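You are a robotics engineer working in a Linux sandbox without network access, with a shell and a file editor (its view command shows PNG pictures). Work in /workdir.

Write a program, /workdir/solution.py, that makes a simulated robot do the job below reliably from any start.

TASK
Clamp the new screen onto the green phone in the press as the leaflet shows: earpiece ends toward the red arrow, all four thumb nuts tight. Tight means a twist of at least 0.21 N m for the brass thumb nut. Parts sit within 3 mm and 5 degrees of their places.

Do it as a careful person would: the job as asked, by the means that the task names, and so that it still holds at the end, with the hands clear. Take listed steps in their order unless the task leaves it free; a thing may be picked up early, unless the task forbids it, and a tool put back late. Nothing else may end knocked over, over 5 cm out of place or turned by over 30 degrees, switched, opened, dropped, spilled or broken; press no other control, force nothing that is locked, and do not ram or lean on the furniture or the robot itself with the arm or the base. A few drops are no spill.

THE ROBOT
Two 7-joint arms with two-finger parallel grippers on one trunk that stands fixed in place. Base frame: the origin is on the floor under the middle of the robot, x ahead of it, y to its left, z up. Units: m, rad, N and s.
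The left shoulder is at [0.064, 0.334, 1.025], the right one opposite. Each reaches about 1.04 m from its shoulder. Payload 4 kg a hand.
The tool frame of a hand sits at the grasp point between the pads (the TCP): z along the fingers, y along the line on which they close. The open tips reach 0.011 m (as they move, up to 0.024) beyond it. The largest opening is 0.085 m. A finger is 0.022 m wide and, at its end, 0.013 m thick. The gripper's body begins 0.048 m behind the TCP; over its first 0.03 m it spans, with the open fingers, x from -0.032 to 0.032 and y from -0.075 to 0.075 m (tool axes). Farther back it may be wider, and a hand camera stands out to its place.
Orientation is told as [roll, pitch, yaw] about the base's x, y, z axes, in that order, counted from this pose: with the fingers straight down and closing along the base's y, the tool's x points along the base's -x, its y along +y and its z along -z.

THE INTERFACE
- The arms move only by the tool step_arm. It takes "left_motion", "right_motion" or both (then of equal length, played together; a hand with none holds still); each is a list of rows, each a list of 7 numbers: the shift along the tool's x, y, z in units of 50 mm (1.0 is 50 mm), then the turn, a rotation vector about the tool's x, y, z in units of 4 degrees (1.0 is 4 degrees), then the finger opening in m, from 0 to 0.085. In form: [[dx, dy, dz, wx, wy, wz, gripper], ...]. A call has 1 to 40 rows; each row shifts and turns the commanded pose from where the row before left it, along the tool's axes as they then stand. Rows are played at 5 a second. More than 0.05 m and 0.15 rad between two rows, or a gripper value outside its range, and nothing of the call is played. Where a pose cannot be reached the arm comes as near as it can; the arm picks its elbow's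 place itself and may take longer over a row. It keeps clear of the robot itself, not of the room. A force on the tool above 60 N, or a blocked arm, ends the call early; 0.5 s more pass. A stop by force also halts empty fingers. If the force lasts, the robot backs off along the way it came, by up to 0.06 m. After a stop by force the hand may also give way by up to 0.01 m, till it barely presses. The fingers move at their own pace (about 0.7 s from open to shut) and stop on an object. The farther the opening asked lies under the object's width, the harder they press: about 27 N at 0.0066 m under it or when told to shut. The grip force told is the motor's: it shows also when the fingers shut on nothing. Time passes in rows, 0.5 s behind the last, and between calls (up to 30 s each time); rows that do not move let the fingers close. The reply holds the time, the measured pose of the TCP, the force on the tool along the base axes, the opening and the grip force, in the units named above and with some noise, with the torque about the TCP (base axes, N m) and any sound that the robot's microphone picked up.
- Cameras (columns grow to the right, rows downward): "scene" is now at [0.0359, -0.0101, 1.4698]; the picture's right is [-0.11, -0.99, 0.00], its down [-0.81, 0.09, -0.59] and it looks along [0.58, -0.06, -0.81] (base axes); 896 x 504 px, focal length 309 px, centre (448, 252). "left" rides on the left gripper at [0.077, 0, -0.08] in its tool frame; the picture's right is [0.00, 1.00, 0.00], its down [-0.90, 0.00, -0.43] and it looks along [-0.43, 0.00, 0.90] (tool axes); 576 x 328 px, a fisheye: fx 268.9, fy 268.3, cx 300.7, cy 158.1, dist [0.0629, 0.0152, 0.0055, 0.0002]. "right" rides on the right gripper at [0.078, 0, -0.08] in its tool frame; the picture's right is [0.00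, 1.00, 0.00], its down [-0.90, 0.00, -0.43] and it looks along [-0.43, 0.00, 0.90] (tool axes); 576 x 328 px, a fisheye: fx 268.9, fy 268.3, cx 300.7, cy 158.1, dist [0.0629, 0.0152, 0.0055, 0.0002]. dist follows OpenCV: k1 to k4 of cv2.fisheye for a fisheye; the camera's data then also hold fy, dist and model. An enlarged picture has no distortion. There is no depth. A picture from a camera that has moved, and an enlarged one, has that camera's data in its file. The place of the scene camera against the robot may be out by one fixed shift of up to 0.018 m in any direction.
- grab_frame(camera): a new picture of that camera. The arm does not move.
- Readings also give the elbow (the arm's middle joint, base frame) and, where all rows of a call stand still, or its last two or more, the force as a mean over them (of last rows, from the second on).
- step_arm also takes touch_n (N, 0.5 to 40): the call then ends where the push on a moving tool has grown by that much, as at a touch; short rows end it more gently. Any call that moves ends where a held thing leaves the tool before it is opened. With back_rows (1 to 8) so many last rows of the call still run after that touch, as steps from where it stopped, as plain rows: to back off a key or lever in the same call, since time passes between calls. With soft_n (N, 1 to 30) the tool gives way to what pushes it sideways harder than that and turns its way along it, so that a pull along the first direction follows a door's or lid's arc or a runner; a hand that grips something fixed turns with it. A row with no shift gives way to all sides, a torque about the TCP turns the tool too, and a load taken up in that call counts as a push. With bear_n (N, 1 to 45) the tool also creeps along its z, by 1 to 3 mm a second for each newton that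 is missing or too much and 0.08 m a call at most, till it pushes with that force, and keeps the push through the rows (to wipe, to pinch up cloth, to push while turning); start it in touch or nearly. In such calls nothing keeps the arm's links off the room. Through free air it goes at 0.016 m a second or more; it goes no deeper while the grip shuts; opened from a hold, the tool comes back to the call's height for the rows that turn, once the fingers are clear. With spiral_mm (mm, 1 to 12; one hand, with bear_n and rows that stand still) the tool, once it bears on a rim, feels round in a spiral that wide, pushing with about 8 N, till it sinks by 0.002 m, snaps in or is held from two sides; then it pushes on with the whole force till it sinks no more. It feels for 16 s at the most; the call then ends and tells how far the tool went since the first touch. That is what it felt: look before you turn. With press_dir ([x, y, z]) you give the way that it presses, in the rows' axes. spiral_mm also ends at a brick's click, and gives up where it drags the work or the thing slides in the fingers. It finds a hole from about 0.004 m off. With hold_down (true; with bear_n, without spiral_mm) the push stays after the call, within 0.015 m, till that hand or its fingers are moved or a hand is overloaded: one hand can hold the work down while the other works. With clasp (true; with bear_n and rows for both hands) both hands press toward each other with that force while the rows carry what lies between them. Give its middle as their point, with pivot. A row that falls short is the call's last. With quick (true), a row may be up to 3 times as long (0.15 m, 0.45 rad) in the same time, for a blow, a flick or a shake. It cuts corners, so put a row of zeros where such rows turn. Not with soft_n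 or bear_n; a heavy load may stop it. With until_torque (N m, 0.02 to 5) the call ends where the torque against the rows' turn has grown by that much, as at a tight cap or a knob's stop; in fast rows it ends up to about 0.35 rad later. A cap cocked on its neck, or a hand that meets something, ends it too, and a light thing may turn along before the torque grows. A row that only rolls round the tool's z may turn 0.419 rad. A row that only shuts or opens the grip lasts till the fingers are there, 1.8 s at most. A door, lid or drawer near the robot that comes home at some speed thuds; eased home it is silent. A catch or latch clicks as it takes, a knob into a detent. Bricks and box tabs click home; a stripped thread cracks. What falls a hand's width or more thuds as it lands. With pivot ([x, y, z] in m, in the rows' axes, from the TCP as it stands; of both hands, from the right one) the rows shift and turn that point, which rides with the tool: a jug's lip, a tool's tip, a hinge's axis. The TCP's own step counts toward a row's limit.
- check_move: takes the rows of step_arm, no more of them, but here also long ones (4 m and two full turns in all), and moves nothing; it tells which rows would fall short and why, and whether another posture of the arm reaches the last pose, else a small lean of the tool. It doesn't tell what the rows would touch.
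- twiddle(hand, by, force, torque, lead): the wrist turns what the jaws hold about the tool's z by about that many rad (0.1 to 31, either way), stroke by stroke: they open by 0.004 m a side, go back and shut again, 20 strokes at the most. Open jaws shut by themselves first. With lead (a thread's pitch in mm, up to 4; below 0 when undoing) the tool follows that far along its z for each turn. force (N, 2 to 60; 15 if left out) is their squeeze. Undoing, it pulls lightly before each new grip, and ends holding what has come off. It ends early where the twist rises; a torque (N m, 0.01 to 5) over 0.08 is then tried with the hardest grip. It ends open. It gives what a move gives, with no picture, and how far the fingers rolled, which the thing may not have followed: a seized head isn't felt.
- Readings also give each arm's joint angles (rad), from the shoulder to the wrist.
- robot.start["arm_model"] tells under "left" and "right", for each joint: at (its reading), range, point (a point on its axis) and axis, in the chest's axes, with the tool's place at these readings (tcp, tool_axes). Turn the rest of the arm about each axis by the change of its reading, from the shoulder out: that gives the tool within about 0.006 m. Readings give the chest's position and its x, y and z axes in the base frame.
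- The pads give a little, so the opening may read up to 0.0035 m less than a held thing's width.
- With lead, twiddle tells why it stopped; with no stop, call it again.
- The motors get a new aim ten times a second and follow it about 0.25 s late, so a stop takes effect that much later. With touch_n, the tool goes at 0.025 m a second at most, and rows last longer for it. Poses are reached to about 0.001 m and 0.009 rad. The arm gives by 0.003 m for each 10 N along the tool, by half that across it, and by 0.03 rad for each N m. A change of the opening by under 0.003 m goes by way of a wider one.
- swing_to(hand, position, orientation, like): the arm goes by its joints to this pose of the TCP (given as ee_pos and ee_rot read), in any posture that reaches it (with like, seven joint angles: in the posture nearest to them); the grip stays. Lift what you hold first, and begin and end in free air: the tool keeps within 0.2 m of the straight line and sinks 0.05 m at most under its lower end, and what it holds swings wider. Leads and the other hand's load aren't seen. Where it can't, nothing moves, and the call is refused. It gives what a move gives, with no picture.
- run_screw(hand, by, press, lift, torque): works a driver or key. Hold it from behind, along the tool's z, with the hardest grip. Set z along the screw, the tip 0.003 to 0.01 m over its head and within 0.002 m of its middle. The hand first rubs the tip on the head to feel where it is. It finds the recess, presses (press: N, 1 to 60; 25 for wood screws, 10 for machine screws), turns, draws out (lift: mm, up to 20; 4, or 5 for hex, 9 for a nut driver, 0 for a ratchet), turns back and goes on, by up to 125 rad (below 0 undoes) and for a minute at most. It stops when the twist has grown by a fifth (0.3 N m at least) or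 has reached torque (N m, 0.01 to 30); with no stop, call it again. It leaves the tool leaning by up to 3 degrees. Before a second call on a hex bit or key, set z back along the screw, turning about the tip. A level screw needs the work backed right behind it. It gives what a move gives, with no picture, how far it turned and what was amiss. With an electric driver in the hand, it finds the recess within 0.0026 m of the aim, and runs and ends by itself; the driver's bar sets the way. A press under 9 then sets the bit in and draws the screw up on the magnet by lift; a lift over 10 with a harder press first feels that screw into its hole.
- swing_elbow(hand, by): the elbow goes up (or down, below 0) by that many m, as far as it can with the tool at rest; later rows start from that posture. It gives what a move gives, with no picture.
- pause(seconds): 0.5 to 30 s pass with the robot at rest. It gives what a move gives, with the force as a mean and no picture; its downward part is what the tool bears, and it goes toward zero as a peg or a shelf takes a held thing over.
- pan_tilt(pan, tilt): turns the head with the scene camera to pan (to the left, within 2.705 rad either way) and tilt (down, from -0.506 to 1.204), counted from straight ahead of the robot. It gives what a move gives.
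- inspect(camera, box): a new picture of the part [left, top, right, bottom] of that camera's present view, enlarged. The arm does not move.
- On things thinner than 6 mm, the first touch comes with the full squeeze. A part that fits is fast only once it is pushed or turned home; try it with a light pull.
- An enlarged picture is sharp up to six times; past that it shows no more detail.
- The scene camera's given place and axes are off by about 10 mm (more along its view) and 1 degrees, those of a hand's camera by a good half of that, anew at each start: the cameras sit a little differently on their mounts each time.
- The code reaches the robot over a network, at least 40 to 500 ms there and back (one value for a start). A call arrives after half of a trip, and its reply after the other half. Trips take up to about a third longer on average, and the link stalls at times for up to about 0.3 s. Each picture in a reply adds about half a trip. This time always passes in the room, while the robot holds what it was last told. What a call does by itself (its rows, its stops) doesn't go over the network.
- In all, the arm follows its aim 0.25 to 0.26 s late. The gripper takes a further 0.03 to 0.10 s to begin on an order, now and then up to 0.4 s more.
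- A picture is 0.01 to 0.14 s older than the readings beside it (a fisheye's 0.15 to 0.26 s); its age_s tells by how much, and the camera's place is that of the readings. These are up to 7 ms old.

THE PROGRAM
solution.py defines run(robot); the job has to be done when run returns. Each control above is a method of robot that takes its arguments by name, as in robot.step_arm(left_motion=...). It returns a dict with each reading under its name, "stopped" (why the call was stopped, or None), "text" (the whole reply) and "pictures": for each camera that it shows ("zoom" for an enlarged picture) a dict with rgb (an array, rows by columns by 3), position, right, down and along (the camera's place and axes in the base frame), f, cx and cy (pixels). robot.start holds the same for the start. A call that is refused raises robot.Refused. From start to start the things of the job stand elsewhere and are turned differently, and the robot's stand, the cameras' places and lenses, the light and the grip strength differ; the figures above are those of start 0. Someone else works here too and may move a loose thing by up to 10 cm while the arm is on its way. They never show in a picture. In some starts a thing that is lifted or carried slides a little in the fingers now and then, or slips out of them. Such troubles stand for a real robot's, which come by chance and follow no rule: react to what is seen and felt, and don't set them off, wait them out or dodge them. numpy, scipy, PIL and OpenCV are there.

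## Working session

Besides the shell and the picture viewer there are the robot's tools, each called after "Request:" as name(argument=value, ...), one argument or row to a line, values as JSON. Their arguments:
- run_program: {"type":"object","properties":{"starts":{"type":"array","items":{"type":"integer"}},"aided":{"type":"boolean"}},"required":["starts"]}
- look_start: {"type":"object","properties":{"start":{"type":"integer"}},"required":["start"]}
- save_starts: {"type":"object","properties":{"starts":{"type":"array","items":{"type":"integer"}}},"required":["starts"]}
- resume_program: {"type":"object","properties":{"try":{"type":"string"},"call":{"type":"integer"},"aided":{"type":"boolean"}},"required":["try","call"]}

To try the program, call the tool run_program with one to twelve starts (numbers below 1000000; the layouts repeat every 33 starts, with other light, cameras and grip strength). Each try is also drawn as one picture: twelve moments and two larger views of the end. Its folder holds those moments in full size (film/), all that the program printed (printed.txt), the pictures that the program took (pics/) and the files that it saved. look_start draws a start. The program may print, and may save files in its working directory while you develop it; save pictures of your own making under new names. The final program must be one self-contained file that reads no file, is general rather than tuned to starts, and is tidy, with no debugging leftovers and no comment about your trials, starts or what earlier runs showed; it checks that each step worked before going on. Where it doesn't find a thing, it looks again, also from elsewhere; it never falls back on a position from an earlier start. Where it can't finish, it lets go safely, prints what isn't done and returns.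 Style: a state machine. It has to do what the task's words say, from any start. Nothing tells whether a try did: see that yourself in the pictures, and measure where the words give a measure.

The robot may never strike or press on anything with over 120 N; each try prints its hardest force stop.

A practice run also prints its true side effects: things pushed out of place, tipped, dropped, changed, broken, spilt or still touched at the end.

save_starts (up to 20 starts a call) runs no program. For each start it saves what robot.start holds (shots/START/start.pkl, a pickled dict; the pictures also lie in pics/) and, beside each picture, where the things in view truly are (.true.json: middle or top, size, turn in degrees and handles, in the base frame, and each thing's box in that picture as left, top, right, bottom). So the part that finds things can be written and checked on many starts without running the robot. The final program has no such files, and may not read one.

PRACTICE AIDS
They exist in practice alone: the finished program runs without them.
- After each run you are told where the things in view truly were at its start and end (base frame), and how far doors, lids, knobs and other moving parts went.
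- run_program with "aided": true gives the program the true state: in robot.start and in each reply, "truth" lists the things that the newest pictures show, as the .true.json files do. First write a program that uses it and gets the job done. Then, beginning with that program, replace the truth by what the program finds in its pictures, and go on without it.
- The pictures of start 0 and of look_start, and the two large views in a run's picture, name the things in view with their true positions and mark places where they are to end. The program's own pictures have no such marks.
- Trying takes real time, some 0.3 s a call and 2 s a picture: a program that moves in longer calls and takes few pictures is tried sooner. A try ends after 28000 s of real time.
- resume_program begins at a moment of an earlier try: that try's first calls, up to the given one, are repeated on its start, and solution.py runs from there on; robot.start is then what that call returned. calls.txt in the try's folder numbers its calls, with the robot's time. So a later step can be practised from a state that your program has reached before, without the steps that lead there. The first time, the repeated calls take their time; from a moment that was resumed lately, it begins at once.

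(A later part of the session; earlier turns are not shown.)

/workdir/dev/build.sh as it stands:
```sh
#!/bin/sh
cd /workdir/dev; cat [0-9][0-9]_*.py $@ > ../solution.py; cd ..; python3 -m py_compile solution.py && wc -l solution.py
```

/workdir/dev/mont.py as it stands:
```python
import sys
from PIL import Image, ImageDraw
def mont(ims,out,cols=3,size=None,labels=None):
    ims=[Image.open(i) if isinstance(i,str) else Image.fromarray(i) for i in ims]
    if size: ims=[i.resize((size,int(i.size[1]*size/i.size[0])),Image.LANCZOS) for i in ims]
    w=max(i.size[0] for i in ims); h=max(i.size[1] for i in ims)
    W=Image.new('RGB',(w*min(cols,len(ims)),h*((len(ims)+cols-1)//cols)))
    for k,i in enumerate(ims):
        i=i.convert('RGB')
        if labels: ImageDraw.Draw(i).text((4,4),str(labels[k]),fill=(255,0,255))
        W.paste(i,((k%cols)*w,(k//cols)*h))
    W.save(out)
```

```bash
cd /workdir; cat dev/debug.py dev/_stop.py dev/_resume.py dev/resume.py dev/lib.py; ls runs
```

```text
# ---------------------------------------------------------------- debugging layer
import pickle, sys, time, base64, zlib
np.set_printoptions(precision=2, suppress=True, linewidth=200)
VIEWS, JOB, CALLS = [], [None], [0]
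NAMES = {PAD: 'pad', PHONE: 'green phone', SCREEN: 'new screen', PLATE: 'plate', NUT: 'nut'}
DEG = np.array([1e3] * 3 + [57.3] * 3)
TRUTH = [[]]
def note(*a): print('   ', *a, flush=True)
class Spy:
    def __init__(s, robot): s.robot, s.start, s.Refused = robot, robot.start, robot.Refused; s.t = 0
    def __getattr__(s, name):
        f = getattr(s.robot, name)
        def call(**k):
            CALLS[0] += 1
            r = f(**k)
            if r.get('truth'): TRUTH[0] = r['truth']
            s.t = r.get('time_s', s.t)
            if r.get('stopped') and 'as was asked' not in str(r['stopped']): note('STOP', name, r['stopped'])
            for line in r.get('text', '').splitlines():
                if 'sound' in line.lower() or 'heard' in line.lower(): note('SOUND', line[:200])
            return r
        return call
def describe(g):
    if not g: return 'NONE'
    y, p, r = Rotation.from_matrix(g.tool.R @ DOWNWARD).as_euler('ZYX', degrees=True)
    tip = g.tool.to_outer([0, 0, tip_reach(g.opening - 0.007)]) * 1e3
    return 'SLIDE ' * g.slides + '%s c%.1f y%.0f p%.0f r%.1f x%.0f z%.1f o%.0f goal %s' % (g.arm.name[0], g.cost, y, p, r, tip[0], tip[2], g.opening * 1e3, g.goal.p * 1e3)
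def versus(part):
    things = TRUTH[0]['things'] if isinstance(TRUTH[0], dict) else TRUTH[0]
    c = part.pose.to_outer([0, 0, part.kind.height / 2])
    same = [t for t in things if NAMES[part.kind] in t['name']]
    s = 'm%.2f %s tilt %.1f' % (part.match, c * 1e3, part.pose.tilt)
    if same:
        t = min(same, key=lambda u: np.linalg.norm(c - u['centre']))
        s += ' | true %s tilt %s yaw %s' % (np.array(t['centre']) * 1e3, t['tilt'], t['yaw'])
    return s
def save_views():
    pickle.dump(VIEWS, open('views.pkl', 'wb'))
def snapshot(job):
    def thing(t): return t and (t.kind.name, t.pose.p, t.pose.R, t.twist, t.inspected)
    b = job.bench
    return dict(press=thing(b.press), rack=thing(b.rack), loose=[thing(t) for t in b.loose], stack=[thing(t) for t in b.stack], wall=b.wall,
                clutter=zlib.compress(b.clutter.astype(np.float16).tobytes()), arm=job.arm.name,
                eyes={a.name: (a.eye.mount.p, a.eye.mount.R, a.eye.gain, a.eye.known) for a in (job.left, job.right)},
                arms={a.name: (a.aim.p, a.aim.R, a.opening) for a in (job.left, job.right)})
def restore(job, s):
    kinds = {k.name: k for k in (PRESS, RACK, PAD, PHONE, SCREEN, PLATE, NUT)}
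    def thing(t):
        if not t: return None
        o = Thing(kinds[t[0]], Pose(t[1], t[2]))
        if len(t) > 3: o.twist, o.inspected = t[3:]
        return o
    b = job.bench = Bench(thing(s['press'])); b.press.pin(); b.rack = thing(s['rack']); b.wall = s['wall']
    b.loose, b.stack = [thing(t) for t in s['loose']], [thing(t) for t in s['stack']]
    b.clutter = np.frombuffer(zlib.decompress(s['clutter']), np.float16).reshape(FINE.shape).astype(float)
    for a in (job.left, job.right):
        e = s['eyes'][a.name]; a.eye.mount, a.eye.gain, a.eye.known = Pose(e[0], e[1]), e[2], e[3]
        p, R, a.opening = s['arms'][a.name]; a.aim = Pose(p, R)
    job.arm = getattr(job, s['arm'])
SNAPS = {}
def watch(name, after):
    plain = getattr(Job, name)
    def state(self, *a, **k):
        if name == 'choose':
            SNAPS[CALLS[0]] = snapshot(self); pickle.dump(SNAPS, open('snaps.pkl', 'wb'))
        try: return plain(self, *a, **k)
        finally:
            try: print('[%d %.0fs] %s' % (CALLS[0], self.robot.t, name), after(self), flush=True)
            except Exception as e: print('[%d] %s (%r)' % (CALLS[0], name, e))
    state.__name__ = name
    setattr(Job, name, state)
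_enlarge = Arm.enlarge
def enlarge(self, box):
    v = _enlarge(self, box); j = JOB[0]
    VIEWS.append(('%d %s' % (CALLS[0], j.part.kind.name if j.part else ''), v.rgb, v.f, v.centre, v.tool.p, v.tool.R, v.opening))
    return v
Arm.enlarge = enlarge
watch('measure_up', lambda j: '%s yaw %.2f mount %s loose %s' % (j.bench.press.pose.p * 1e3, j.bench.press.pose.yaw, LENS.step_to(j.right.eye.mount) * DEG, ''.join(t.kind.name[:2] for t in j.bench.loose)))
watch('learn_left_eye', lambda j: 'mount %s %s' % (LENS.step_to(j.left.eye.mount) * DEG, j.bench.rack.matches))
watch('survey', lambda j: [t.kind.name for t in j.bench.loose])
watch('choose', lambda j: j.part and j.part.kind.name + ' ' + describe(j.grasp))
watch('approach', lambda j: versus(j.part) + ' ' + describe(j.grasp))
watch('take', lambda j: 'width %.1f force %.0f' % (j.arm.width * 1e3, j.arm.reading('finger_force')))
watch('sight_load', lambda j: 'm%.2f/%.2f off %s slip %s' % (j.part.match, j.bench.press.match, j.grasp.goal.step_to(j.part.pose) * DEG, j.grasp.tool.step_to(j.in_hand.inverse()) * DEG))
watch('slide', lambda j: '')
watch('start_nut', lambda j: 'caught' if j.in_hand is None else 'NOT CAUGHT')
_check = Job.check
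def check(self):
    seat = self.bench.seat(); _sight = self.sight
    def sight(*a):
        try: return _sight(*a)
        finally: print('[%d] check off %s %s' % (CALLS[0], self.part.offset_from(seat) * DEG, versus(self.part)))
    self.sight = sight
    try: return _check(self)
    finally: del self.sight
Job.check = check
_twiddle = Arm.twiddle
def twiddle(self, by, lead, torque):
    j = JOB[0]; before = versus(j.part) + ' press m%.2f' % j.bench.press.match
    t = _twiddle(self, by, lead, torque)
    print('[%d %.0fs] twiddle %.1f tq %.2f -> %.2f rolled %s | %s' % (CALLS[0], j.robot.t, by, torque, t, self.reply.get('fingers rolled'), before), flush=True)
    return t
Arm.twiddle = twiddle
watch('turn_nut', lambda j: versus(j.part))
def make_job(robot):
    resumed = 'RESUME' in globals()
    if resumed:
        start, snap, CALLS[0] = pickle.loads(zlib.decompress(base64.b64decode(RESUME)))
        robot.start = {**start, **{k: v for k, v in robot.start.items() if k != 'pictures'}}
    else:
        s = {k: v for k, v in robot.start.items() if k != 'truth'}
        s['pictures'] = {n: {**p, 'rgb': np.zeros((*p['rgb'].shape[:2], 0))} for n, p in s['pictures'].items()}
        pickle.dump(s, open('start.pkl', 'wb'))
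    job = JOB[0] = Job(Spy(robot))
    if resumed:
        restore(job, snap)
        def get_ready(): return job.choose
        job.get_ready = get_ready
    return job
def run(robot):
    job = make_job(robot)
    if 'STOP_AT' in globals():
        plain = job.choose
        def choose(): return plain() if len(job.bench.stack) < STOP_AT else job.finish
        job.choose = choose
    try:
        if 'experiment' in globals(): experiment(job)
        else: job.run()
    finally: save_views()
STOP_AT=5

RESUME=b'eJztWws4lOnbH4eiqLbDn7btQFmVGMZZB49W9ZrobKUaMRiGZDSHHBIdSDKb09B5ZcPWptLKbiQvUumkUrFbogO1oqSEhPme9yREzV7X/r9vr+8yV5d5n/c+/e77fu77ud+ud7YoJnjMo+GfzZJpYiWBkOfnx3GXLBYrCjkBQoljizyNJvRaz3EWzNQwoBsM9eF4CJ05HGc/HryxxoBuYmxorKuhB0nGhroaDLqBmYW5UxcXnyfEuQx0Nag/JBH7x+O7cSAZCjNwFeYYgzHJ4M/3EgidhTz+BhGH0oGZYZBfJJsn3wsC5jv7e7kLuThEcxMT0oSXryekkGa6wHvzvHyFGmxfTx8O6YI5bticYYarNjQ1xpYmhhbYF8PCDHPL3ADyGNKNGWaUcz6uPH9c3IhBCDBMTTBOI4ahidNQvpcnt0ecDM2NLHD1RqaGpnigzE2NuvF1RYpy0MCQDBfB0j1eDCxeVEC6lPQKGKbD8CObgSHF11fEGJSVXiGj7veKGURgamGE6zUh8Zqb4V6Zm5sQqMwssKWJBYSgZwhjatbla1fgDMyMiZDAiOHcRhYGMPtuXI5AqAHj5iX04vmSnlDhMDAwwoNnaGpKcbIDcExrGD12mS65ZRi9b1B3nZyGcjlsdw0/tq+uhtDLR0hYMjRh4GSGsZNEPJjY+RKERn7EKt32v8RJMg0Bj9estDxuGoSgqVsHaz3U/wYBjQsqnNx2enA+MsPk4syUmk8vOOJhPcoCZ0ez92Gf/QhaS16AP4kLjnjkJ0XS0wIaFvQYOTlmU9cFRzzq04KRICDr6YqWkj/VSYXdN0A3t0d+UjmE809u1bjMjTRDwAvo+rikPAQlbtgh4NHLWC4/QxMBV8xsL/3c8CMC2sk7VgoOimPjhbkccbdSIvTdBTVXJoypRsDFiWeX1YVPQsA7Kj6q3UuK4C6d4f38nsdNBC03LktmV7fA0LODv7m/bFx3bir2YKnrotLGY+0I6kJefIz98J41RgS/kYz5x5DeMcI/MJKfVhwhIyGD/lFGQkV/dB/Vh4Uf+vs09w6lsmf8AbkBKOonCUA/qEXMkFddiKCPlBnatQH3ELSevACd094VRrOmI+gfMCG2l44i4H3A3Y63vy1A8uUn42mCO7RbTRJRytRNDQrwmYyg+RM2ozah1xHQDMaMGpQrD6PUszIJADqmT+rGW+shwOiYjsH3hmwEvPZpmqSp5w+z+7E+MV5c/et+C6DH7v2Ej9N3+VB8HIiuZzUT6G59heX6F8hn4Qgv73DEyn5ebkIRH0LCzrtBAjeOLwe/VO7yS6zmK1rvF0h3duPxOfT1Ih+hF5vPZwdKxKrOfI4bz1cg5IvchJJ4iXgQzikRK/m6EyzxEltauMRazlUSIVkumWYrZ6sQLuEaige5CwP9OJiIvIe5JHInQVUQy82WLF68eKEUfvA/tjShxDXSeux0VnThu2kHQfX2H2/8cjMBddm4ZKKadwuQQLJ4EJ41CZfBNcascU2727KE0gj//Yja32+iG9KjHnBpDSgVL1xa0Z3n7/sZYTXvRW93r3iBRvk8/3Cs8SqgxxxuZTx7hBKm2T48X8/PSAsXSJoHOz8CvNfhV+wL8tHJPgFBqbp1hLSchwSx8idyJpZ3C4CrYBq1CoQr3hZiNYjtifddkAI37Pzka2IFvqfrp1YXtcot2qJgS4vAbePuiajo9Mxp/4A338pc9S77Kjh+855DvX45uidmRJDp8TcyRlrPenzdE9OFgPDiNWAbfm+gc8wNyBTpBM5ON6eKehB3LdQG3eyEHtqiXbjj5wdAtkhT3M5KJV8vu78GkNrwSHMdESu/Eg/sQ8aZfw3vXWSc3S6QKw9s5Vd0HX5uQLywn/VhUZGwqI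H7Oi4DXIxm+OtpRoMcpqr8jIiNgAiCDol7Pc+d4wNLwsNLwOUEciQfk1kMm753SBuX9WkibeQWWcmTieSy8TwqYoeDzGm8k/t0zIQrD8H7w56ZLwSpaCmtUn7Irr+XRp2uNFJplSmN3pUbdu2uridzb40WWExZuGm7rGmkuElpQGr7F6fx8tA5fkfKh8qWRpF4CJu/3pnQBpPJjccyKs8mD+Un+MHtAQcInTBz5fChsGU/GPaHfvlaOEA0/vVMWckEDhBTYy23zh8BB4gXR+sWGO/FBog5RTtO0DkwsfAw5FCnS74yb17s9J0xiBV5gZ8a+XJ7Ln0oFZQhVuQFp39ekFyVbX5gOQ2xUrRsWFusKvwMbz7N4euRNh2HESvyoh9eiNIPO7e7zsCT2Ggz8SwC7pFDDprP85rnaT6BgJChUXQg9ak9JMNpSaPoYM8zEBQ/iErfoJqJgFu2TtfdGucioHDd0ow3mzIJ8l1c93I4QY3V2WeQNxxOSSHvH8DzniA/hGf6tbiZCNif/W5V5q3N0ErmreCwrIcE+TE+y34Fh9mjjoFz/gxFQPnCKRb5da9I8vcH5igV20JyluBFpmcyzM2Unw76718HnVRkB3h1nfOfntTo6+5OPC4yvLry5wiY9kPMZduOxffy8am32sQlG10Q9M+X08TPFTIQUPNkm9XvW4wJck11C6dj1wMEPNtZ4jfzQyiCFi9OOVpgf5UgP7fb6zy4WYKg1aRyUILPm96kNDUsPm/u0JTSmQg6jphhes4Y1N2PyDniwQIfL3dimokkPhyxgtDNT9JPdI7fX/Z1iZIzRzxEyOP5OHefhCitH+30CEHXXdCb74soRVw3rM4uEfPhf35piX7VDOdD2oonZVN2w/lw0HTj9FPQ/U58XguG86GNpAi5MAzOh/5FrHOF2XA+nKIP924kh1v8764s7u3eNYX2XVPpckd86aeLIHm0FbZVeu23U3C7LBBsQ9Abs01HGiu+gD3u8Psh67LFBDmzHO94CIpWzXJfPT4dVsUmrCzqCfK1JDzxCHobK6ngcEjej5VkMKfXU4q2esH51FGQnLex+IyFI0lmtB6O0XsEyZN2DZGvlEPA1RExief2FkP37vdbTqBHOTVcYEO/UiHAqef06x3Keu2lE8/239WdnYSglaJvFwxNs4ObYAz+WEJIP8Oq6X4ObMa1+AMChIIBuPyUkK6OPDx1uT0c7P+KaM+G5Y6gCYb4YxYh/RdZg6A6yjph6+BvEeBaLhjbvtSGkF5N7c81RC10G9m5T7vVEbeGiAbFXg6fJmGUYG6C8cdGDvf5J5WzkGJe3a00uu52VQ4gTRN4KUDU3e6VIxLhDwV+8PFAIPEeJkej9X1uz+o5xXNBnzO8U4Ud7ZvzlaDNQcP3/bcXUUayt17J8ef4+dqHXluFHRLvMdBmpLXN7lPz+B3SBlByJCFGELsKgAp6WM7luXmzM/E16kLSnc8wq/nvNuVtTJ5/3sl3rmXm9uvNK5o3WZZgOCAdMxUhESvy2W7rJN6T+nOINDs2OURaWPCfKnB8WJHqti27geOmW3VT02VCPPG63RrM4r0fdZov/cIEr8Q2+1efdMhT9cfX6EiSXuC03XKEio+lcfNwu33ZDpYstC68WNknr7En4kE+PJ4AP9jFCn5s977nJwp25wWrXZ2rn4Ipq1pTh9RnAZGP130TqUyw/W0ysmkJ9UBp8Y5FsZcrUNszx8f9enUpaiuwT7ljUAF+n3XDc8uHOpCsubjGRvEqOK1hEjdvxu9oDff9olO2l9EpWSKrTvuPsP182ELO59EuGnU0PJLxCIx9mzhi8OZ76Mx1t+69zJIJbcF/Ol5WDtkO5jy4a5YqbUAZ6xbunVdhAcLrB3emwOA9m8VxyIP0cQ/t2nLGzEP99rmdzn1nDQ6O+25U9KyZoETNfUO3ICv4ivoZiimsLlOyqlj2ZeAHvWnPTLIq0GC3hAKbDJmwvk172oLZWlxwK0d+15a8BsUDF2OLtdF19Qs0T7Cy8lrXpS3LhfQFw+68GC/cgl5XFqt5F2sDX6vvXsE1+GHiLmZuF1Zv2y/t3YkV+0Y57PsDHIs1arYxK0dvKoVVFhyTCaq77aTsd9DU8AtrPXKCT+eVgM5bLqleIJK7dbTACLXUVMl8ibnCPUR/HzSegf5pWX8Q0tE5y+5s2j2eARIPl6a9+xtQM1as5764VQ3GTbhzrzHnAgpeXLHlH5UJ6tr6EY9CoKn85uU/jdUeCkyfKAc8zN4B2iXZS8V6w0BeQL1uMqSr6MmNPhC4HZ29eXzxn9k70JFDQl2SAreDvF0dqhp/A6pitmS0y/un4LZIjTvM6hoqVTdoey8b1MZRG7ISoakVQtdQ9+VDgLm0c2ZCeBhIpP8xIfWhGni08B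tjK0gfNwz9jftrFCqn+mvNhvAwdEnEz9Xbfo0CyX75tWWdFFQ4RQuEWBeDLcFb/0uwpXuyNplnVILAi16aQYyLqMdyFm388L9kgd1iqbQEa63F4Kz6brAaUEcpuUYpOnl7S69vmrRXI/Pj8ny/0BFAYcI2e7QSnFCO3zHO7CKan1JXONJMJrS+Z5HrndDatl1/FOTuWtb1Pz3kGlB02mc/rym0gwVufA6nn4ddCu6q6LfJokuVwOLg7g+Z5hfRlGxlcctGmeB6Rcq/xoJz9MKCgI0d+l1wyTWg6P0B7Rlc+NDhz/bxkXD1MeBsHzZfEi/T4Wyt3F637OzE8CpUsgNyiZXcfERCIYcv+a7+Wxot4ODLstux7rMSWbdj0749TJOkJRzmj1lvuXSScd3pgJ2u8rtn5zUvP/xT/eSO9nJpp755g1TeKqHpTalmxyGFfKfamlTrtllKW86VXrONaPIfTvNP3bNneG3DeNqrhfr6E0qrLGgVCWvXzkxBBbSzM87nCm1Cn9P8VgYF1sZ0lsg9OjmgaEDRgKKeimK0jh2H0nPjUk5CESVmXA7Gp8V8oTNA/BcQm4KlneVLbKS7PAnqzeeFbbdx/tIjHdedakraoslVdsZwLLE2cRNvhIuOEsJcero1lv+4FETAnkAonrNfpW4p3CbbtWpvsxwjCLXRzwpn2sPdpMEMMlYvS/4nVP7fx844PVRal5QiDX9M+JPBcpQuJZxMC837IWR5W3llbWjrQwL5PpYjSFKJ+opZapSdEWKprqYZl+LJZ3fYTwr1J4S01cuW1BROXhzXZHdHP/0cejN8vgSXo+tegkGIV7kWfnEsFNofyE7V11FXG4kryM4Yaw0l6Lrqam42cT9eCa8pdFXFjbAcxZqY1kSVKAbMbHUhn83Y0ZfCLiVv6elNJhDCgn9K4X9XSVp+FuOV+vr2Z8TWsdu6zq1C/37rDSLgxzycHFtCY1WiECh7FZNVZJauwGVhsHUwACO1mDDiEMA2yI4BWAABJGAAlONSfsYBQL32GIApsinxcFrpj9mMkIm9wKPCwSwkCkJkxk28Dtmf7InXmnOfl5tW0jFcXQ0V4xuerhvCwKuF5djuGqc1QW/zsuyMnTFatdzaqKvh88O0mIitMwQ5WYs5c3XbT3z2SE1m6e1S9QSVKGVm3O7EvKMsx3k2ccIzTfNhbr+LSzlCbp9/QJVb6qnp6moMqGrG5kVQVaxWrWPtOqhKrMW8vNB5BV3XFapyaNsPVU1hlp4uLZeoRI2FqhLy0liORVAVteP+11UtaRlRXqg/jYzAnENY2k9pMYPOTDqvs6MdC/+OPsKfgnxovOZa3ODHbpyBNy6YNPV4rEVBcX1trL/BJDvbYZ0Mbht0L9QB4XmG/KASdZnZTeB+ukrdAZajqkafIkH66UlX8PqHCKShEGIc3ganQucn4010SXXh5Hl4v0wqDp+/E26mkLacF+czOiOIbrQddtdEorteDxdlECXiQk/fTnRXJdhddYnuulelzoUomQKWo5It3ulGwIbtSLQlA/Wygn9GZc4/r1JWlF84Vt5XOIDVhCJL9bJoQvzu9/id5StxHqYTLq8lShggUsSJL6ukbRa1VW/sP3PgH07KTatYTZ2MGuplF4k8KTw8l8Fa1YgLbmU5qpMprS7McfyENTuDTqa0OFx0mkipFT09itwlfLYTuUtiVOpca/+myr9ehX8f4vmPqPovoOtLJTwbnaYTKuNV6hZ2DRgrySEOqlzeNVMkECrhqXlSgquEB6kolTwy6ekzBlR+TiU8q2euJVTqqJc1Eirhib57D6Hyargol1BpT09/KlPX6msY/vc8EQwQSx+f+gCkdfNBc6cWcwWWs86cJr2awjitju9hLi8478lLZTnGpaCYSGtU6cox0voI6ThmaQr2UIxO2zzn9c2Q1lOxWotIhnKF+g+P0Wtx2tg2bJ9feyNsM2j3X1UaRvCf35fRECGl2+7HWuRr9VSz0c9aHz+MObOCXA7ptuTUztkWOLw+ImUJttWcEysn732eH2LTZk8Q9QaIA8QBYnRiyPrQShbGMcNZyY7vcikFsUV/Azw6VpAJpxS0LQzcSo+kOj9IMsP6ePvVcrn48XsZtbdLT728eQAr+ZCaui3M4df3NnFry5uf38DUo29E+VpKHnZBZ5rWfXj7DCte5/czXeIUjLTnrG7L6ggUYN3hVPAEgytbv46fqNdxvzM3G2snK/OG763OFzNvNjWEdqBdJvJ0O+guPyoc0YYHT9Rq58QQ9fzQtnMnZj19gE5f9LBVGurUdqI9kIEp3ZNaNeh10trVrTxpmnFCnu/amJAZoWvtiBD4y7X/vEetE5NKPXVAPaXqapJ6PPQqeFWbE0165be3a7punc14VC5gN3a/4aIIHz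nmth1qD9TDDioVlQXw0eablKorSeVx/TE4fYHBRn9qvQ0a/21ertCPXaBcWxM2odb/1yIYQ7ruWM3zBzOmdCxObH1TWhA+aErKntEbobJRzriqsCZ+4e6mWauewN6sriaOWbv4j9iQqbbBgbWPCreNLL02ZFZpg3skDB7L0eC7IAs20nZIt3HA6IDRAaMDRgeMDhgdMDpgdMDogNEBowNGB4z+vzT6pioytXyFRKzA5q+XUL8QEytyAsmfhhI/P5v22Tfhyo/4zRlantn1utqmMSeRx0FnUBnehCPfe5udPb9oZ9vjenTjXQfvkB8eoNQbbhSd+I6ZTZmg+HIIuf5euvuIkXrDr/c3JhgplHifhWyf9zLehusaz8wEHWbJi8ePFqAb6wRhz7Rk8jKXf0Pxxj4hGmLi/lNLZT0acGnq0sP7HqCXneuG1kAv5y2b3firYAPqd3rdwslhHqhLEX8JR3U+aHGcrnIB8i1Ne2SlWiWDl+p7XS/G7XoJXs0IKU3zbABvDk5PG29BeLlTKBGJFWGa8cR6n/vSy6MX3k1jRRfeA0OJ9AKbx0Ewr42yvN9IBVeJNcZIOy05l8paz/Xrrvce+3kdEw8tArIKo1nT3l2IIJL0t14hPZH2Li+Y9+LvvEK6aCfxyiiFglqTdJkwe5+AOr0z4B9rZfz3jKMzAP6KZYREJLJdHiGh/w+JfJzA'
"""usage: resume.py RUNDIR CALL  -> writes dev/_resume.py"""
import sys,pickle,zlib,base64
d,c=sys.argv[1],int(sys.argv[2])
snaps=pickle.load(open(d+'/snaps.pkl','rb')); print(list(snaps))
import os
start=pickle.load(open(d+'/start.pkl' if os.path.exists(d+'/start.pkl') else sys.argv[3]+'/start.pkl','rb'))
open('/workdir/dev/_resume.py','w').write('\nRESUME=%r\n'%base64.b64encode(zlib.compress(pickle.dumps((start,snaps[c],c)))))
import pickle,glob,os,json,sys
for _f in sorted(glob.glob(os.path.dirname(os.path.abspath(__file__))+'/[0-9][0-9]_*.py')): exec(compile(open(_f).read(),_f,'exec'))
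from mont import mont
np.set_printoptions(precision=2,suppress=True,linewidth=170)
def load(path,eye=None):
    eye=eye or Eye(); out=[]
    for tag,rgb,f,c,p,R,op in pickle.load(open(path,'rb')):
        v=View(dict(rgb=rgb,f=f,cx=c[0]+0.5,cy=c[1]+0.5),Pose(p,R),eye,op); v.tag=tag; out.append(v)
    return out
def masked(v):
    im=v.rgb.copy(); cs,_=cv2.findContours(1-v.clear(),cv2.RETR_EXTERNAL,cv2.CHAIN_APPROX_SIMPLE); cv2.drawContours(im,cs,-1,(255,0,255),1); return im
def draw(v,things,z=1):
    im=cv2.resize(v.rgb,None,fx=z,fy=z,interpolation=cv2.INTER_CUBIC)
    for t in things:
        for o in t.outlines:
            w,px,n,s=edge_normals(v,t.pose,o)
            for p in px:
                if np.abs(p).max()<3000: cv2.circle(im,tuple(((p+0.5)*z*16-8).astype(int)),12,(255,0,255),-1,cv2.LINE_AA,4)
    return im
002_start1
003_start0
004_start0
005_start0
006_start0
007_start1
007_start10
007_start11
007_start2
007_start3
007_start4
007_start5
007_start6
007_start7
007_start8
007_start9
008_start12
008_start13
008_start14
008_start17
008_start18
008_start8
009_start14
010_start14
011_start14
012_start14
013_start14
014_start14
015_start14
016_start14
017_start14
018_start14
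019_start14
```

```bash
cd /workdir; dev/build.sh debug.py _stop.py
```

```text
1712 solution.py
```

Request:
run_program(
  starts=[2,4],
  aided=true,
)

```text
start 2: the program ran to its end; ended at 121 s after 41 calls; force stops 0; side effects: none; picture: runs/020_start2/film.png
truly, at the start (base frame, m): orange rubber pad middle [0.389, 0.042, 0.752], turned -54.0 degrees; screenless green phone middle [0.369, -0.117, 0.753], turned -57.0 degrees; white-edged new screen middle [0.601, -0.084, 0.752], turned 22.0 degrees; orange rubber pad middle [0.592, 0.088, 0.748], turned 178.0 degrees; clear press plate middle [0.592, -0.387, 0.757], turned -85.0 degrees; brass thumb nut middle [0.347, -0.208, 0.747], turned 29.0 degrees; brass thumb nut middle [0.568, -0.485, 0.747], turned 90.0 degrees; brass thumb nut middle [0.641, -0.235, 0.747], turned 93.0 degrees; brass thumb nut middle [0.445, -0.34, 0.747], turned 114.0 degrees; flip phone middle [0.4, 0.195, 0.748], turned -86.0 degrees; travel charger middle [0.519, 0.194, 0.748], turned -96.0 degrees
truly, at the end (base frame, m): orange rubber pad middle [0.389, 0.042, 0.752], turned -54.0 degrees; screenless green phone middle [0.369, -0.117, 0.753], turned -57.0 degrees; white-edged new screen middle [0.601, -0.084, 0.752], turned 22.0 degrees; orange rubber pad middle [0.592, 0.088, 0.748], turned 178.0 degrees; clear press plate middle [0.592, -0.387, 0.757], turned -85.0 degrees; brass thumb nut middle [0.347, -0.208, 0.747], turned 29.0 degrees; brass thumb nut middle [0.568, -0.485, 0.747], turned 90.0 degrees; brass thumb nut middle [0.641, -0.235, 0.747], turned 93.0 degrees; brass thumb nut middle [0.445, -0.34, 0.747], turned 114.0 degrees; mailer right front ear middle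 [0.361, 0.38, 0.741], turned to -0.0 degrees (shut 90.0, open 0.0); mailer right outer wall middle [0.445, 0.373, 0.741], turned to -0.0 degrees (shut 90.0, open 0.0); mailer right wall top middle [0.445, 0.34, 0.741], turned to 0.0 degrees (shut 90.0, open 0.0); mailer right inner wall middle [0.445, 0.309, 0.741], turned to 0.0 degrees (shut 90.0, open 0.0); mailer front wall middle [0.36, 0.495, 0.741], turned to 0.0 degrees (shut 90.0, open 0.0); flip phone middle [0.4, 0.195, 0.748], turned -86.0 degrees; mailer middle [0.445, 0.495, 0.741], turned -90.0 degrees
truly, parts that move: mailer right front ear turns from 90 (shut) to 0 (open) degrees: -0 at the start, -0 to -0 on the way, -0 at the end; mailer right outer wall turns from 90 (shut) to 0 (open) degrees: -0 at the start, -0 to -0 on the way, -0 at the end; mailer right wall top turns from 90 (shut) to 0 (open) degrees: 0 at the start, 0 to 0 on the way, 0 at the end; mailer right inner wall turns from 90 (shut) to 0 (open) degrees: 0 at the start, 0 to 0 on the way, 0 at the end; mailer front wall turns from 90 (shut) to 0 (open) degrees: 0 at the start, 0 to 0 on the way, 0 at the end
[27 90s] measure_up [ 480.25 -214.85  739.88] yaw -0.14 mount [ 3.2   3.43 -0.05 -0.07 -0.28  0.3 ] loose papaphplnunununu
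[27 90s] choose pad r c14.8 y162 p25 r5.0 x-25 z5.5 o76 goal [ 430.   -405.    739.88]
[28 103s] approach m1.00 [389.71  42.28 751.31] tilt 7.9 | true [389.  42. 752.] tilt 8 yaw -54.0 r c14.8 y162 p25 r5.0 x-25 z5.5 o76 goal [ 430.   -405.    739.88]
approach: no clear way
[29 105s] survey ['pad', 'pad', 'phone', 'plate', 'nut', 'nut', 'nut', 'nut']
survey: no clear way
[30 106s] survey ['pad', 'pad', 'phone', 'plate', 'nut', 'nut', 'nut', 'nut']
survey: no clear way
[31 107s] survey ['pad', 'pad', 'phone', 'plate', 'nut', 'nut', 'nut', 'nut']
survey: no clear way
[32 108s] survey ['pad', 'pad', 'phone', 'plate', 'nut', 'nut', 'nut', 'nut']
survey: no clear way
[33 109s] survey ['pad', 'pad', 'phone', 'plate', 'nut', 'nut', 'nut', 'nut']
survey: no clear way
[34 111s] survey ['pad', 'pad', 'phone', 'plate', 'nut', 'nut', 'nut', 'nut']
survey: no clear way
[35 112s] survey ['pad', 'pad', 'phone', 'plate', 'nut', 'nut', 'nut', 'nut']
survey: no clear way
[36 113s] survey ['pad', 'pad', 'phone', 'plate', 'nut', 'nut', 'nut', 'nut']
survey: no clear way
[37 114s] survey ['pad', 'pad', 'phone', 'plate', 'nut', 'nut', 'nut', 'nut']
survey: no clear way
[38 116s] survey ['pad', 'pad', 'phone', 'plate', 'nut', 'nut', 'nut', 'nut']
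survey: no clear way
[39 117s] survey ['pad', 'pad', 'phone', 'plate', 'nut', 'nut', 'nut', 'nut']
survey: no clear way
[40 118s] survey ['pad', 'pad', 'phone', 'plate', 'nut', 'nut', 'nut', 'nut']
survey: no clear way
Not done: a pad is not in place, a phone is not in place, a screen is not in place, a pad is not in place, a plate is not in place, a nut is not in place, a nut is not in place, a nut is not in place, a nut is not in place

start 4: the program ran to its end; ended at 304 s after 157 calls; force stops 0; side effects: none; picture: runs/020_start4/film.png
truly, at the start (base frame, m): orange rubber pad middle [0.4, 0.091, 0.744], turned 106.0 degrees; screenless green phone middle [0.385, -0.034, 0.754], turned 110.0 degrees; white-edged new screen middle [0.559, -0.081, 0.752], turned -90.0 degrees; orange rubber pad middle [0.535, 0.018, 0.751], turned -174.0 degrees; clear press plate middle [0.553, -0.361, 0.757], turned -96.0 degrees; brass thumb nut middle [0.595, -0.241, 0.747], turned 140.0 degrees; brass thumb nut middle [0.652, -0.486, 0.747], turned -26.0 degrees; brass thumb nut middle [0.439, -0.394, 0.747], turned 110.0 degrees; brass thumb nut middle [0.446, -0.302, 0.747], turned 4.0 degrees; flip phone middle [0.4, 0.195, 0.748], turned -86.0 degrees; travel charger middle [0.519, 0.194, 0.748], turned -96.0 degrees; earphones middle [0.615, 0.195, 0.748], turned -87.0 degrees; mailer right inner wall middle [0.445, 0.309, 0.741], turned to 0.0 degrees (shut 90.0, open 0.0); mailer right wall top middle [0.445, 0.34, 0.741], turned to 0.0 degrees (shut 90.0, open 0.0)
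truly, at the end (base frame, m): orange rubber pad middle [0.481, -0.215, 0.769], turned 90.0 degrees; screenless green phone middle [0.48, -0.214, 0.761], turned -90.0 degrees; white-edged new screen middle [0.48, -0.215, 0.765], turned -90.0 degrees; orange rubber pad middle [0.48, -0.215, 0.754], turned -90.0 degrees; clear press plate middle [0.481, -0.215, 0.789], turned -90.0 degrees; brass thumb nut middle [0.595, -0.241, 0.747], turned 140.0 degrees; brass thumb nut middle [0.652, -0.486, 0.747], turned -26.0 degrees; brass thumb nut middle [0.439, -0.394, 0.747], turned 110.0 degrees; brass thumb nut middle [0.361, -0.215, 0.747], turned 5.0 degrees; mailer right front ear middle [0.361, 0.38, 0.741], turned to -0.0 degrees (shut 90.0, open 0.0); mailer right outer wall middle [0.445, 0.373, 0.741], turned to -0.0 degrees (shut 90.0, open 0.0); mailer right wall top middle [0.445, 0.34, 0.741], turned to 0.0 degrees (shut 90.0, open 0.0); mailer right inner wall middle [0.445, 0.309, 0.741], turned to 0.0 degrees (shut 90.0, open 0.0); mailer front wall middle [0.36, 0.495, 0.741], turned to 0.0 degrees (shut 90.0, open 0.0); flip phone middle [0.4, 0.195, 0.748], turned -86.0 degrees; mailer middle [0.445, 0.495, 0.741], turned -90.0 degrees
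truly, parts that move: mailer right inner wall turns from 90 (shut) to 0 (open) degrees: 0 at the start, 0 to 0 on the way, 0 at the end; mailer right wall top turns from 90 (shut) to 0 (open) degrees: 0 at the start, 0 to 0 on the way, 0 at the end; mailer right front ear turns from 90 (shut) to 0 (open) degrees: -0 at the start, -0 to -0 on the way, -0 at the end; mailer right outer wall turns from 90 (shut) to 0 (open) degrees: -0 at the start, -0 to -0 on the way, -0 at the end; mailer front wall turns from 90 (shut) to 0 (open) degrees: 0 at the start, 0 to 0 on the way, 0 at the end
 242s] approach m0.98 [ 445.43 -300.86  748.44] tilt 0.9 | true [ 446. -302.  747.] tilt 0 yaw 4.0 NONE
[115 242s] choose nut r c4.1 y-120 p12 r0.0 x-0 z7.9 o40 goal [ 360.   -215.    739.49]
[118 245s] approach m1.00 [ 445.84 -300.98  748.71] tilt 1.1 | true [ 446. -302.  747.] tilt 0 yaw 4.0 NONE
[118 245s] choose nut r c4.0 y-120 p12 r0.0 x-0 z7.5 o40 goal [ 360.   -215.    739.49]
[121 248s] approach m0.97 [ 446.02 -301.28  748.82] tilt 1.1 | true [ 446. -302.  747.] tilt 0 yaw 4.0 NONE
[121 248s] choose nut r c4.0 y-120 p12 r0.0 x-0 z7.4 o40 goal [ 360.   -215.    739.49]
[124 251s] approach m0.95 [ 445.53 -301.46  749.11] tilt 1.2 | true [ 446. -302.  747.] tilt 0 yaw 4.0 NONE
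[124 251s] choose nut r c4.0 y-120 p12 r0.0 x-0 z7.4 o40 goal [ 360.   -215.    739.49]
[127 254s] approach m1.00 [ 446.44 -301.64  749.36] tilt 1.1 | true [ 446. -302.  747.] tilt 0 yaw 4.0 r c1.5 y-120 p0 r0.0 x0 z9.2 o40 goal [ 360.   -215.    739.49]
[132 263s] sight_load m0.94/0.94 off [ 86.47 -87.28  65.56  -1.    -0.82  -0.01] slip [ 0.87  0.18  2.45 -0.01  1.39  0.04]
[132 263s] take width 28.0 force 20
[134 265s] sight_load m0.98/0.94 off [-0.85 -0.33 67.74 -0.06 -0.12  0.  ] slip [ 1.12  0.44  2.92  0.18  1.54 -0.17]
[136 271s] sight_load m0.98/0.94 off [ 0.62  0.    1.47 -0.08 -0.15  0.15] slip [ 1.11  0.41  2.89  0.21  1.56 -0.29]
[139] check off [-118.95    0.43  -31.27   -0.59    0.39    0.  ] m0.98 [ 361.04 -214.26  747.92] tilt 0.7 | true [ 361. -215.  747.] tilt 0 yaw 5.0
[139 275s] choose plate r c0.1 y0 p6 r0.0 x0 z12.3 o30 goal [ 479.93 -214.77  771.69]
[142 280s] approach m1.00 [ 552.84 -361.88  757.08] tilt 0.0 | true [ 553. -361.  757.] tilt 0 yaw -96.0 r c0.3 y0 p12 r0.0 x0 z13.5 o30 goal [ 479.93 -214.77  771.69]
[147 289s] sight_load m0.92/0.94 off [  73.   -146.44   36.11   -0.03   -0.15   -5.83] slip [ 0.33  0.22  0.71  0.02  0.01 -0.02]
[147 289s] take width 17.9 force 21
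[149 291s] sight_load m0.64/0.91 off [-0.63 -0.27 35.52  0.18  0.05 -0.02] slip [ 0.32  0.14  0.9   0.03 -0.11 -0.02]
[151 294s] sight_load m0.52/0.94 off [ 0.37 -0.1  20.7  -0.   -0.3   0.04] slip [ 0.34  0.15  0.72  0.11 -0.06 -0.03]
[153 297s] sight_load m0.75/0.91 off [ 0.6  -0.52  0.47  0.07  0.46 -0.03] slip [0.42 0.17 0.58 0.08 0.07 0.03]
[156] check off [ 0.52 -0.21  0.08 -0.05  0.13 -0.03] m0.78 [ 480.49 -214.97  788.77] tilt 0.1 | true [ 481. -215.  789.] tilt 0 yaw -90.0
Not done: a nut is not in place, a nut is not in place, a nut is not in place, a nut is not in place
```

```bash
cd /workdir; cut -c1-230 runs/020_start4/printed.txt | head -80; ls -la --time-style=full-iso runs/020_start4 runs/020_start2
```

```text
[27 84s] measure_up [ 479.93 -214.77  739.49] yaw -0.04 mount [-2.57  2.16  0.57  0.05 -0.65  0.63] loose papaphscplnunununu
[27 84s] choose pad r c0.4 y0 p-6 r0.0 x0 z2.0 o66 goal [ 479.93 -214.77  751.49]
[30 102s] approach m1.00 [535.52  17.7  750.64] tilt 11.6 | true [535.  18. 751.] tilt 12 yaw -174.0 r c0.3 y0 p0 r0.0 x0 z0.8 o66 goal [ 479.93 -214.77  751.49]
[35 112s] sight_load m1.00/0.95 off [ 54.4  232.63  62.28  -9.53   8.4  -84.26] slip [ 0.12  0.32  1.78 -0.13 -0.21  0.09]
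[35 112s] take width 58.7 force 22
[37 118s] sight_load m1.00/0.94 off [-0.55  0.25 55.95 -0.08 -0.3  -0.19] slip [ 0.06  0.32  1.81 -0.02 -0.31  0.13]
[39 122s] sight_load m1.00/0.95 off [-0.91 -0.68 18.47  0.25  0.31  0.26] slip [-0.06  0.19  1.77  0.16 -0.29  0.11]
[41 123s] sight_load m1.00/0.95 off [ 0.39  0.08 18.62 -0.19 -0.19 -0.17] slip [-0.05  0.32  1.78 -0.13 -0.31  0.09]
[43 124s] sight_load m0.84/0.95 off [ 0.33  0.15 14.7  -0.28 -0.01 -0.19] slip [ 0.03  0.3   1.58 -0.19 -0.13  0.04]
[45 126s] sight_load m1.00/0.95 off [ 0.35  0.18 17.77 -0.13 -0.29 -0.25] slip [-0.12  0.29  1.84 -0.08 -0.43  0.08]
[47 128s] sight_load m0.84/0.95 off [-0.78  0.34  0.49  0.09  0.77  0.24] slip [-0.25  0.2   1.4   0.06  0.39  0.09]
[50] check off [-0.51  0.3  -0.24 -0.02 -0.07  0.3 ] m0.93 [ 479.42 -214.46  753.75] tilt 0.1 | true [ 480. -215.  754.] tilt 0 yaw -90.0
[50 132s] choose phone r c0.2 y180 p0 r0.0 x0 z1.5 o66 goal [ 479.93 -214.77  756.49]
[53 145s] approach m1.00 [384.32 -35.01 753.94] tilt 6.4 | true [385. -34. 754.] tilt 6 yaw 110.0 r c0.2 y180 p0 r0.0 x0 z1.5 o66 goal [ 479.93 -214.77  756.49]
[58 154s] sight_load m0.94/0.89 off [ -96.48  180.47   58.39   -8.89    1.68 -159.49] slip [-0.27 -0.14  0.84 -0.17  0.11  0.06]
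[58 154s] take width 58.8 force 19
[60 164s] sight_load m0.98/0.94 off [-0.36 -0.41 50.98  0.15 -0.05  0.17] slip [-0.23 -0.14  0.89 -0.12  0.1   0.06]
[62 167s] sight_load m0.98/0.95 off [-0.79  0.24 13.63  0.11  0.08  0.19] slip [-0.17 -0.11  0.93 -0.19  0.04  0.06]
[64 168s] sight_load m0.98/0.95 off [ 0.38 -0.24 13.53 -0.07 -0.04 -0.23] slip [-0.14 -0.12  0.96 -0.23  0.08  0.08]
[66 170s] sight_load m0.98/0.94 off [-0.38  0.2  -0.23 -0.09 -0.   -0.15] slip [-0.11 -0.06  1.   -0.22  0.07  0.03]
[69] check off [-0.31  0.24 -0.1  -0.03 -0.01 -0.19] m1.00 [ 479.62 -214.52  760.89] tilt 0.0 | true [ 480. -214.  761.] tilt 0 yaw -90.0
[69 174s] choose screen r c0.0 y180 p0 r0.0 x0 z-0.5 o63 goal [ 479.62 -214.53  763.49]
[72 180s] approach m1.00 [559.06 -79.45 751.64] tilt 0.1 | true [559. -81. 752.] tilt 0 yaw -90.0 r c0.0 y180 p0 r0.0 x0 z-0.5 o63 goal [ 479.62 -214.53  763.49]
[77 189s] sight_load m0.89/0.87 off [ 79.52 135.68  47.32   2.14   0.23   0.11] slip [-0.73  0.23 -0.87 -2.06 -0.24  0.23]
[77 189s] take width 55.8 force 18
[79 191s] sight_load m0.99/0.93 off [-0.14 -0.89 44.41  0.23  0.25 -0.16] slip [-0.75  0.39 -1.01 -2.48 -0.34  0.24]
[81 194s] sight_load m1.00/0.95 off [-0.02  0.16  5.38  0.4  -0.34 -0.13] slip [-0.73  0.51 -1.02 -2.68 -0.28  0.24]
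[83 195s] sight_load m1.00/0.96 off [-0.14  0.25  5.3   0.35 -0.41 -0.09] slip [-0.7   0.51 -0.95 -2.62 -0.21  0.24]
[86] check off [ 0.3  -0.01 -0.15 -0.    0.07 -0.02] m1.00 [ 479.92 -214.54  764.94] tilt 0.1 | true [ 480. -215.  765.] tilt 0 yaw -90.0
[86 199s] choose pad r c0.0 y180 p0 r0.0 x0 z-0.2 o66 goal [ 479.93 -214.77  766.69]
[89 205s] approach m1.00 [399.8   91.75 743.54] tilt 2.0 | true [400.  91. 744.] tilt 2 yaw 106.0 r c0.0 y180 p0 r0.0 x0 z-0.2 o66 goal [ 479.93 -214.77  766.69]
[94 214s] sight_load m0.97/0.88 off [-80.98 305.99  43.61  -2.04   0.25  16.31] slip [ 0.35 -0.23  0.9  -0.    0.48  0.22]
[94 214s] take width 59.1 force 20
[96 217s] sight_load m0.95/0.95 off [-0.5  -0.78 41.22 -0.09 -0.01 -0.04] slip [ 0.37 -0.31  0.88  0.15  0.5   0.23]
[98 220s] sight_load m0.97/0.96 off [-0.22 -0.06  2.87 -0.18  0.22  0.08] slip [ 0.51 -0.27  0.7   0.22  0.31  0.13]
[100 221s] sight_load m1.00/0.97 off [-0.07 -0.02 -0.56 -0.12  0.15  0.03] slip [ 0.72 -0.31  0.74  0.22  0.3   0.18]
[103] check off [-0.03  0.03 -0.52 -0.18  0.11  0.05] m1.00 [ 479.91 -214.73  768.67] tilt 0.2 | true [ 481. -215.  769.] tilt 0 yaw 90.0
[103 225s] choose nut r c4.1 y-120 p12 r0.0 x-0 z8.0 o40 goal [ 360.   -215.    739.49]
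[106 233s] approach m0.88 [ 445.82 -301.4   748.67] tilt 0.8 | true [ 446. -302.  747.] tilt 0 yaw 4.0 NONE
[106 233s] choose nut r c4.1 y-120 p12 r0.0 x-0 z7.7 o40 goal [ 360.   -215.    739.49]
[109 236s] approach m0.98 [ 445.38 -301.3   748.59] tilt 1.1 | true [ 446. -302.  747.] tilt 0 yaw 4.0 NONE
[109 236s] choose nut r c4.1 y-120 p12 r0.0 x-0 z7.8 o40 goal [ 360.   -215.    739.49]
[112 239s] approach m0.98 [ 445.13 -301.49  748.57] tilt 1.1 | true [ 446. -302.  747.] tilt 0 yaw 4.0 NONE
[112 239s] choose nut r c4.1 y-120 p12 r0.0 x-0 z7.8 o40 goal [ 360.   -215.    739.49]
[115 242s] approach m0.98 [ 445.43 -300.86  748.44] tilt 0.9 | true [ 446. -302.  747.] tilt 0 yaw 4.0 NONE
[115 242s] choose nut r c4.1 y-120 p12 r0.0 x-0 z7.9 o40 goal [ 360.   -215.    739.49]
[118 245s] approach m1.00 [ 445.84 -300.98  748.71] tilt 1.1 | true [ 446. -302.  747.] tilt 0 yaw 4.0 NONE
[118 245s] choose nut r c4.0 y-120 p12 r0.0 x-0 z7.5 o40 goal [ 360.   -215.    739.49]
[121 248s] approach m0.97 [ 446.02 -301.28  748.82] tilt 1.1 | true [ 446. -302.  747.] tilt 0 yaw 4.0 NONE
[121 248s] choose nut r c4.0 y-120 p12 r0.0 x-0 z7.4 o40 goal [ 360.   -215.    739.49]
[124 251s] approach m0.95 [ 445.53 -301.46  749.11] tilt 1.2 | true [ 446. -302.  747.] tilt 0 yaw 4.0 NONE
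[124 251s] choose nut r c4.0 y-120 p12 r0.0 x-0 z7.4 o40 goal [ 360.   -215.    739.49]
[127 254s] approach m1.00 [ 446.44 -301.64  749.36] tilt 1.1 | true [ 446. -302.  747.] tilt 0 yaw 4.0 r c1.5 y-120 p0 r0.0 x0 z9.2 o40 goal [ 360.   -215.    739.49]
[132 263s] sight_load m0.94/0.94 off [ 86.47 -87.28  65.56  -1.    -0.82  -0.01] slip [ 0.87  0.18  2.45 -0.01  1.39  0.04]
[132 263s] take width 28.0 force 20
[134 265s] sight_load m0.98/0.94 off [-0.85 -0.33 67.74 -0.06 -0.12  0.  ] slip [ 1.12  0.44  2.92  0.18  1.54 -0.17]
[136 271s] sight_load m0.98/0.94 off [ 0.62  0.    1.47 -0.08 -0.15  0.15] slip [ 1.11  0.41  2.89  0.21  1.56 -0.29]
[139] check off [-118.95    0.43  -31.27   -0.59    0.39    0.  ] m0.98 [ 361.04 -214.26  747.92] tilt 0.7 | true [ 361. -215.  747.] tilt 0 yaw 5.0
[139 275s] choose plate r c0.1 y0 p6 r0.0 x0 z12.3 o30 goal [ 479.93 -214.77  771.69]
[142 280s] approach m1.00 [ 552.84 -361.88  757.08] tilt 0.0 | true [ 553. -361.  757.] tilt 0 yaw -96.0 r c0.3 y0 p12 r0.0 x0 z13.5 o30 goal [ 479.93 -214.77  771.69]
[147 289s] sight_load m0.92/0.94 off [  73.   -146.44   36.11   -0.03   -0.15   -5.83] slip [ 0.33  0.22  0.71  0.02  0.01 -0.02]
[147 289s] take width 17.9 force 21
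[149 291s] sight_load m0.64/0.91 off [-0.63 -0.27 35.52  0.18  0.05 -0.02] slip [ 0.32  0.14  0.9   0.03 -0.11 -0.02]
[151 294s] sight_load m0.52/0.94 off [ 0.37 -0.1  20.7  -0.   -0.3   0.04] slip [ 0.34  0.15  0.72  0.11 -0.06 -0.03]
[153 297s] sight_load m0.75/0.91 off [ 0.6  -0.52  0.47  0.07  0.46 -0.03] slip [0.42 0.17 0.58 0.08 0.07 0.03]
[156] check off [ 0.52 -0.21  0.08 -0.05  0.13 -0.03] m0.78 [ 480.49 -214.97  788.77] tilt 0.1 | true [ 481. -215.  789.] tilt 0 yaw -90.0
Not done: a nut is not in place, a nut is not in place, a nut is not in place, a nut is not in place
runs/020_start2:
total 9340
drwxr-xr-x  4 agent agent    4096 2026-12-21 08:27:19.640239422 +0000 .
drwxr-xr-x 37 agent agent    4096 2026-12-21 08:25:36.004235851 +0000 ..
-rw-r--r--  1 agent agent     774 1970-01-01 00:00:00.000000000 +0000 calls.txt
drwxr-xr-x  2 agent agent    4096 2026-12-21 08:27:19.628239422 +0000 film
-rw-r--r--  1 agent agent 1461645 1970-01-01 00:00:00.000000000 +0000 film.png
drwxr-xr-x  2 agent agent    4096 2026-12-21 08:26:16.154851373 +0000 pics
-rw-r--r--  1 agent agent    1809 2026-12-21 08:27:09.976239089 +0000 printed.txt
-rw-r--r--  1 agent agent   15952 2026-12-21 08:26:55.032953704 +0000 snaps.pkl
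-rw-r--r--  1 agent agent   84698 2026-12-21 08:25:36.011624645 +0000 solution.py
-rw-r--r--  1 agent agent    4888 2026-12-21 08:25:37.984329229 +0000 start.pkl
-rw-r--r--  1 agent agent 7965011 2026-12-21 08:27:09.984239090 +0000 views.pkl

runs/020_start4:
total 54144
drwxr-xr-x  4 agent agent     4096 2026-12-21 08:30:28.332245926 +0000 .
drwxr-xr-x 37 agent agent     4096 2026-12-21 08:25:36.004235851 +0000 ..
-rw-r--r--  1 agent agent     3105 1970-01-01 00:00:00.000000000 +0000 calls.txt
drwxr-xr-x  2 agent agent     4096 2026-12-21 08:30:28.300245924 +0000 film
-rw-r--r--  1 agent agent  1392775 1970-01-01 00:00:00.000000000 +0000 film.png
drwxr-xr-x  2 agent agent     4096 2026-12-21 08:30:02.737678868 +0000 pics
-rw-r--r--  1 agent agent     7356 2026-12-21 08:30:04.700341375 +0000 printed.txt
-rw-r--r--  1 agent agent   156565 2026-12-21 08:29:38.668244214 +0000 snaps.pkl
-rw-r--r--  1 agent agent    84698 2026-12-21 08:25:35.403914591 +0000 solution.py
-rw-r--r--  1 agent agent     4885 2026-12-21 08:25:37.975076741 +0000 start.pkl
-rw-r--r--  1 agent agent 53763135 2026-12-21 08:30:04.740245112 +0000 views.pkl
```

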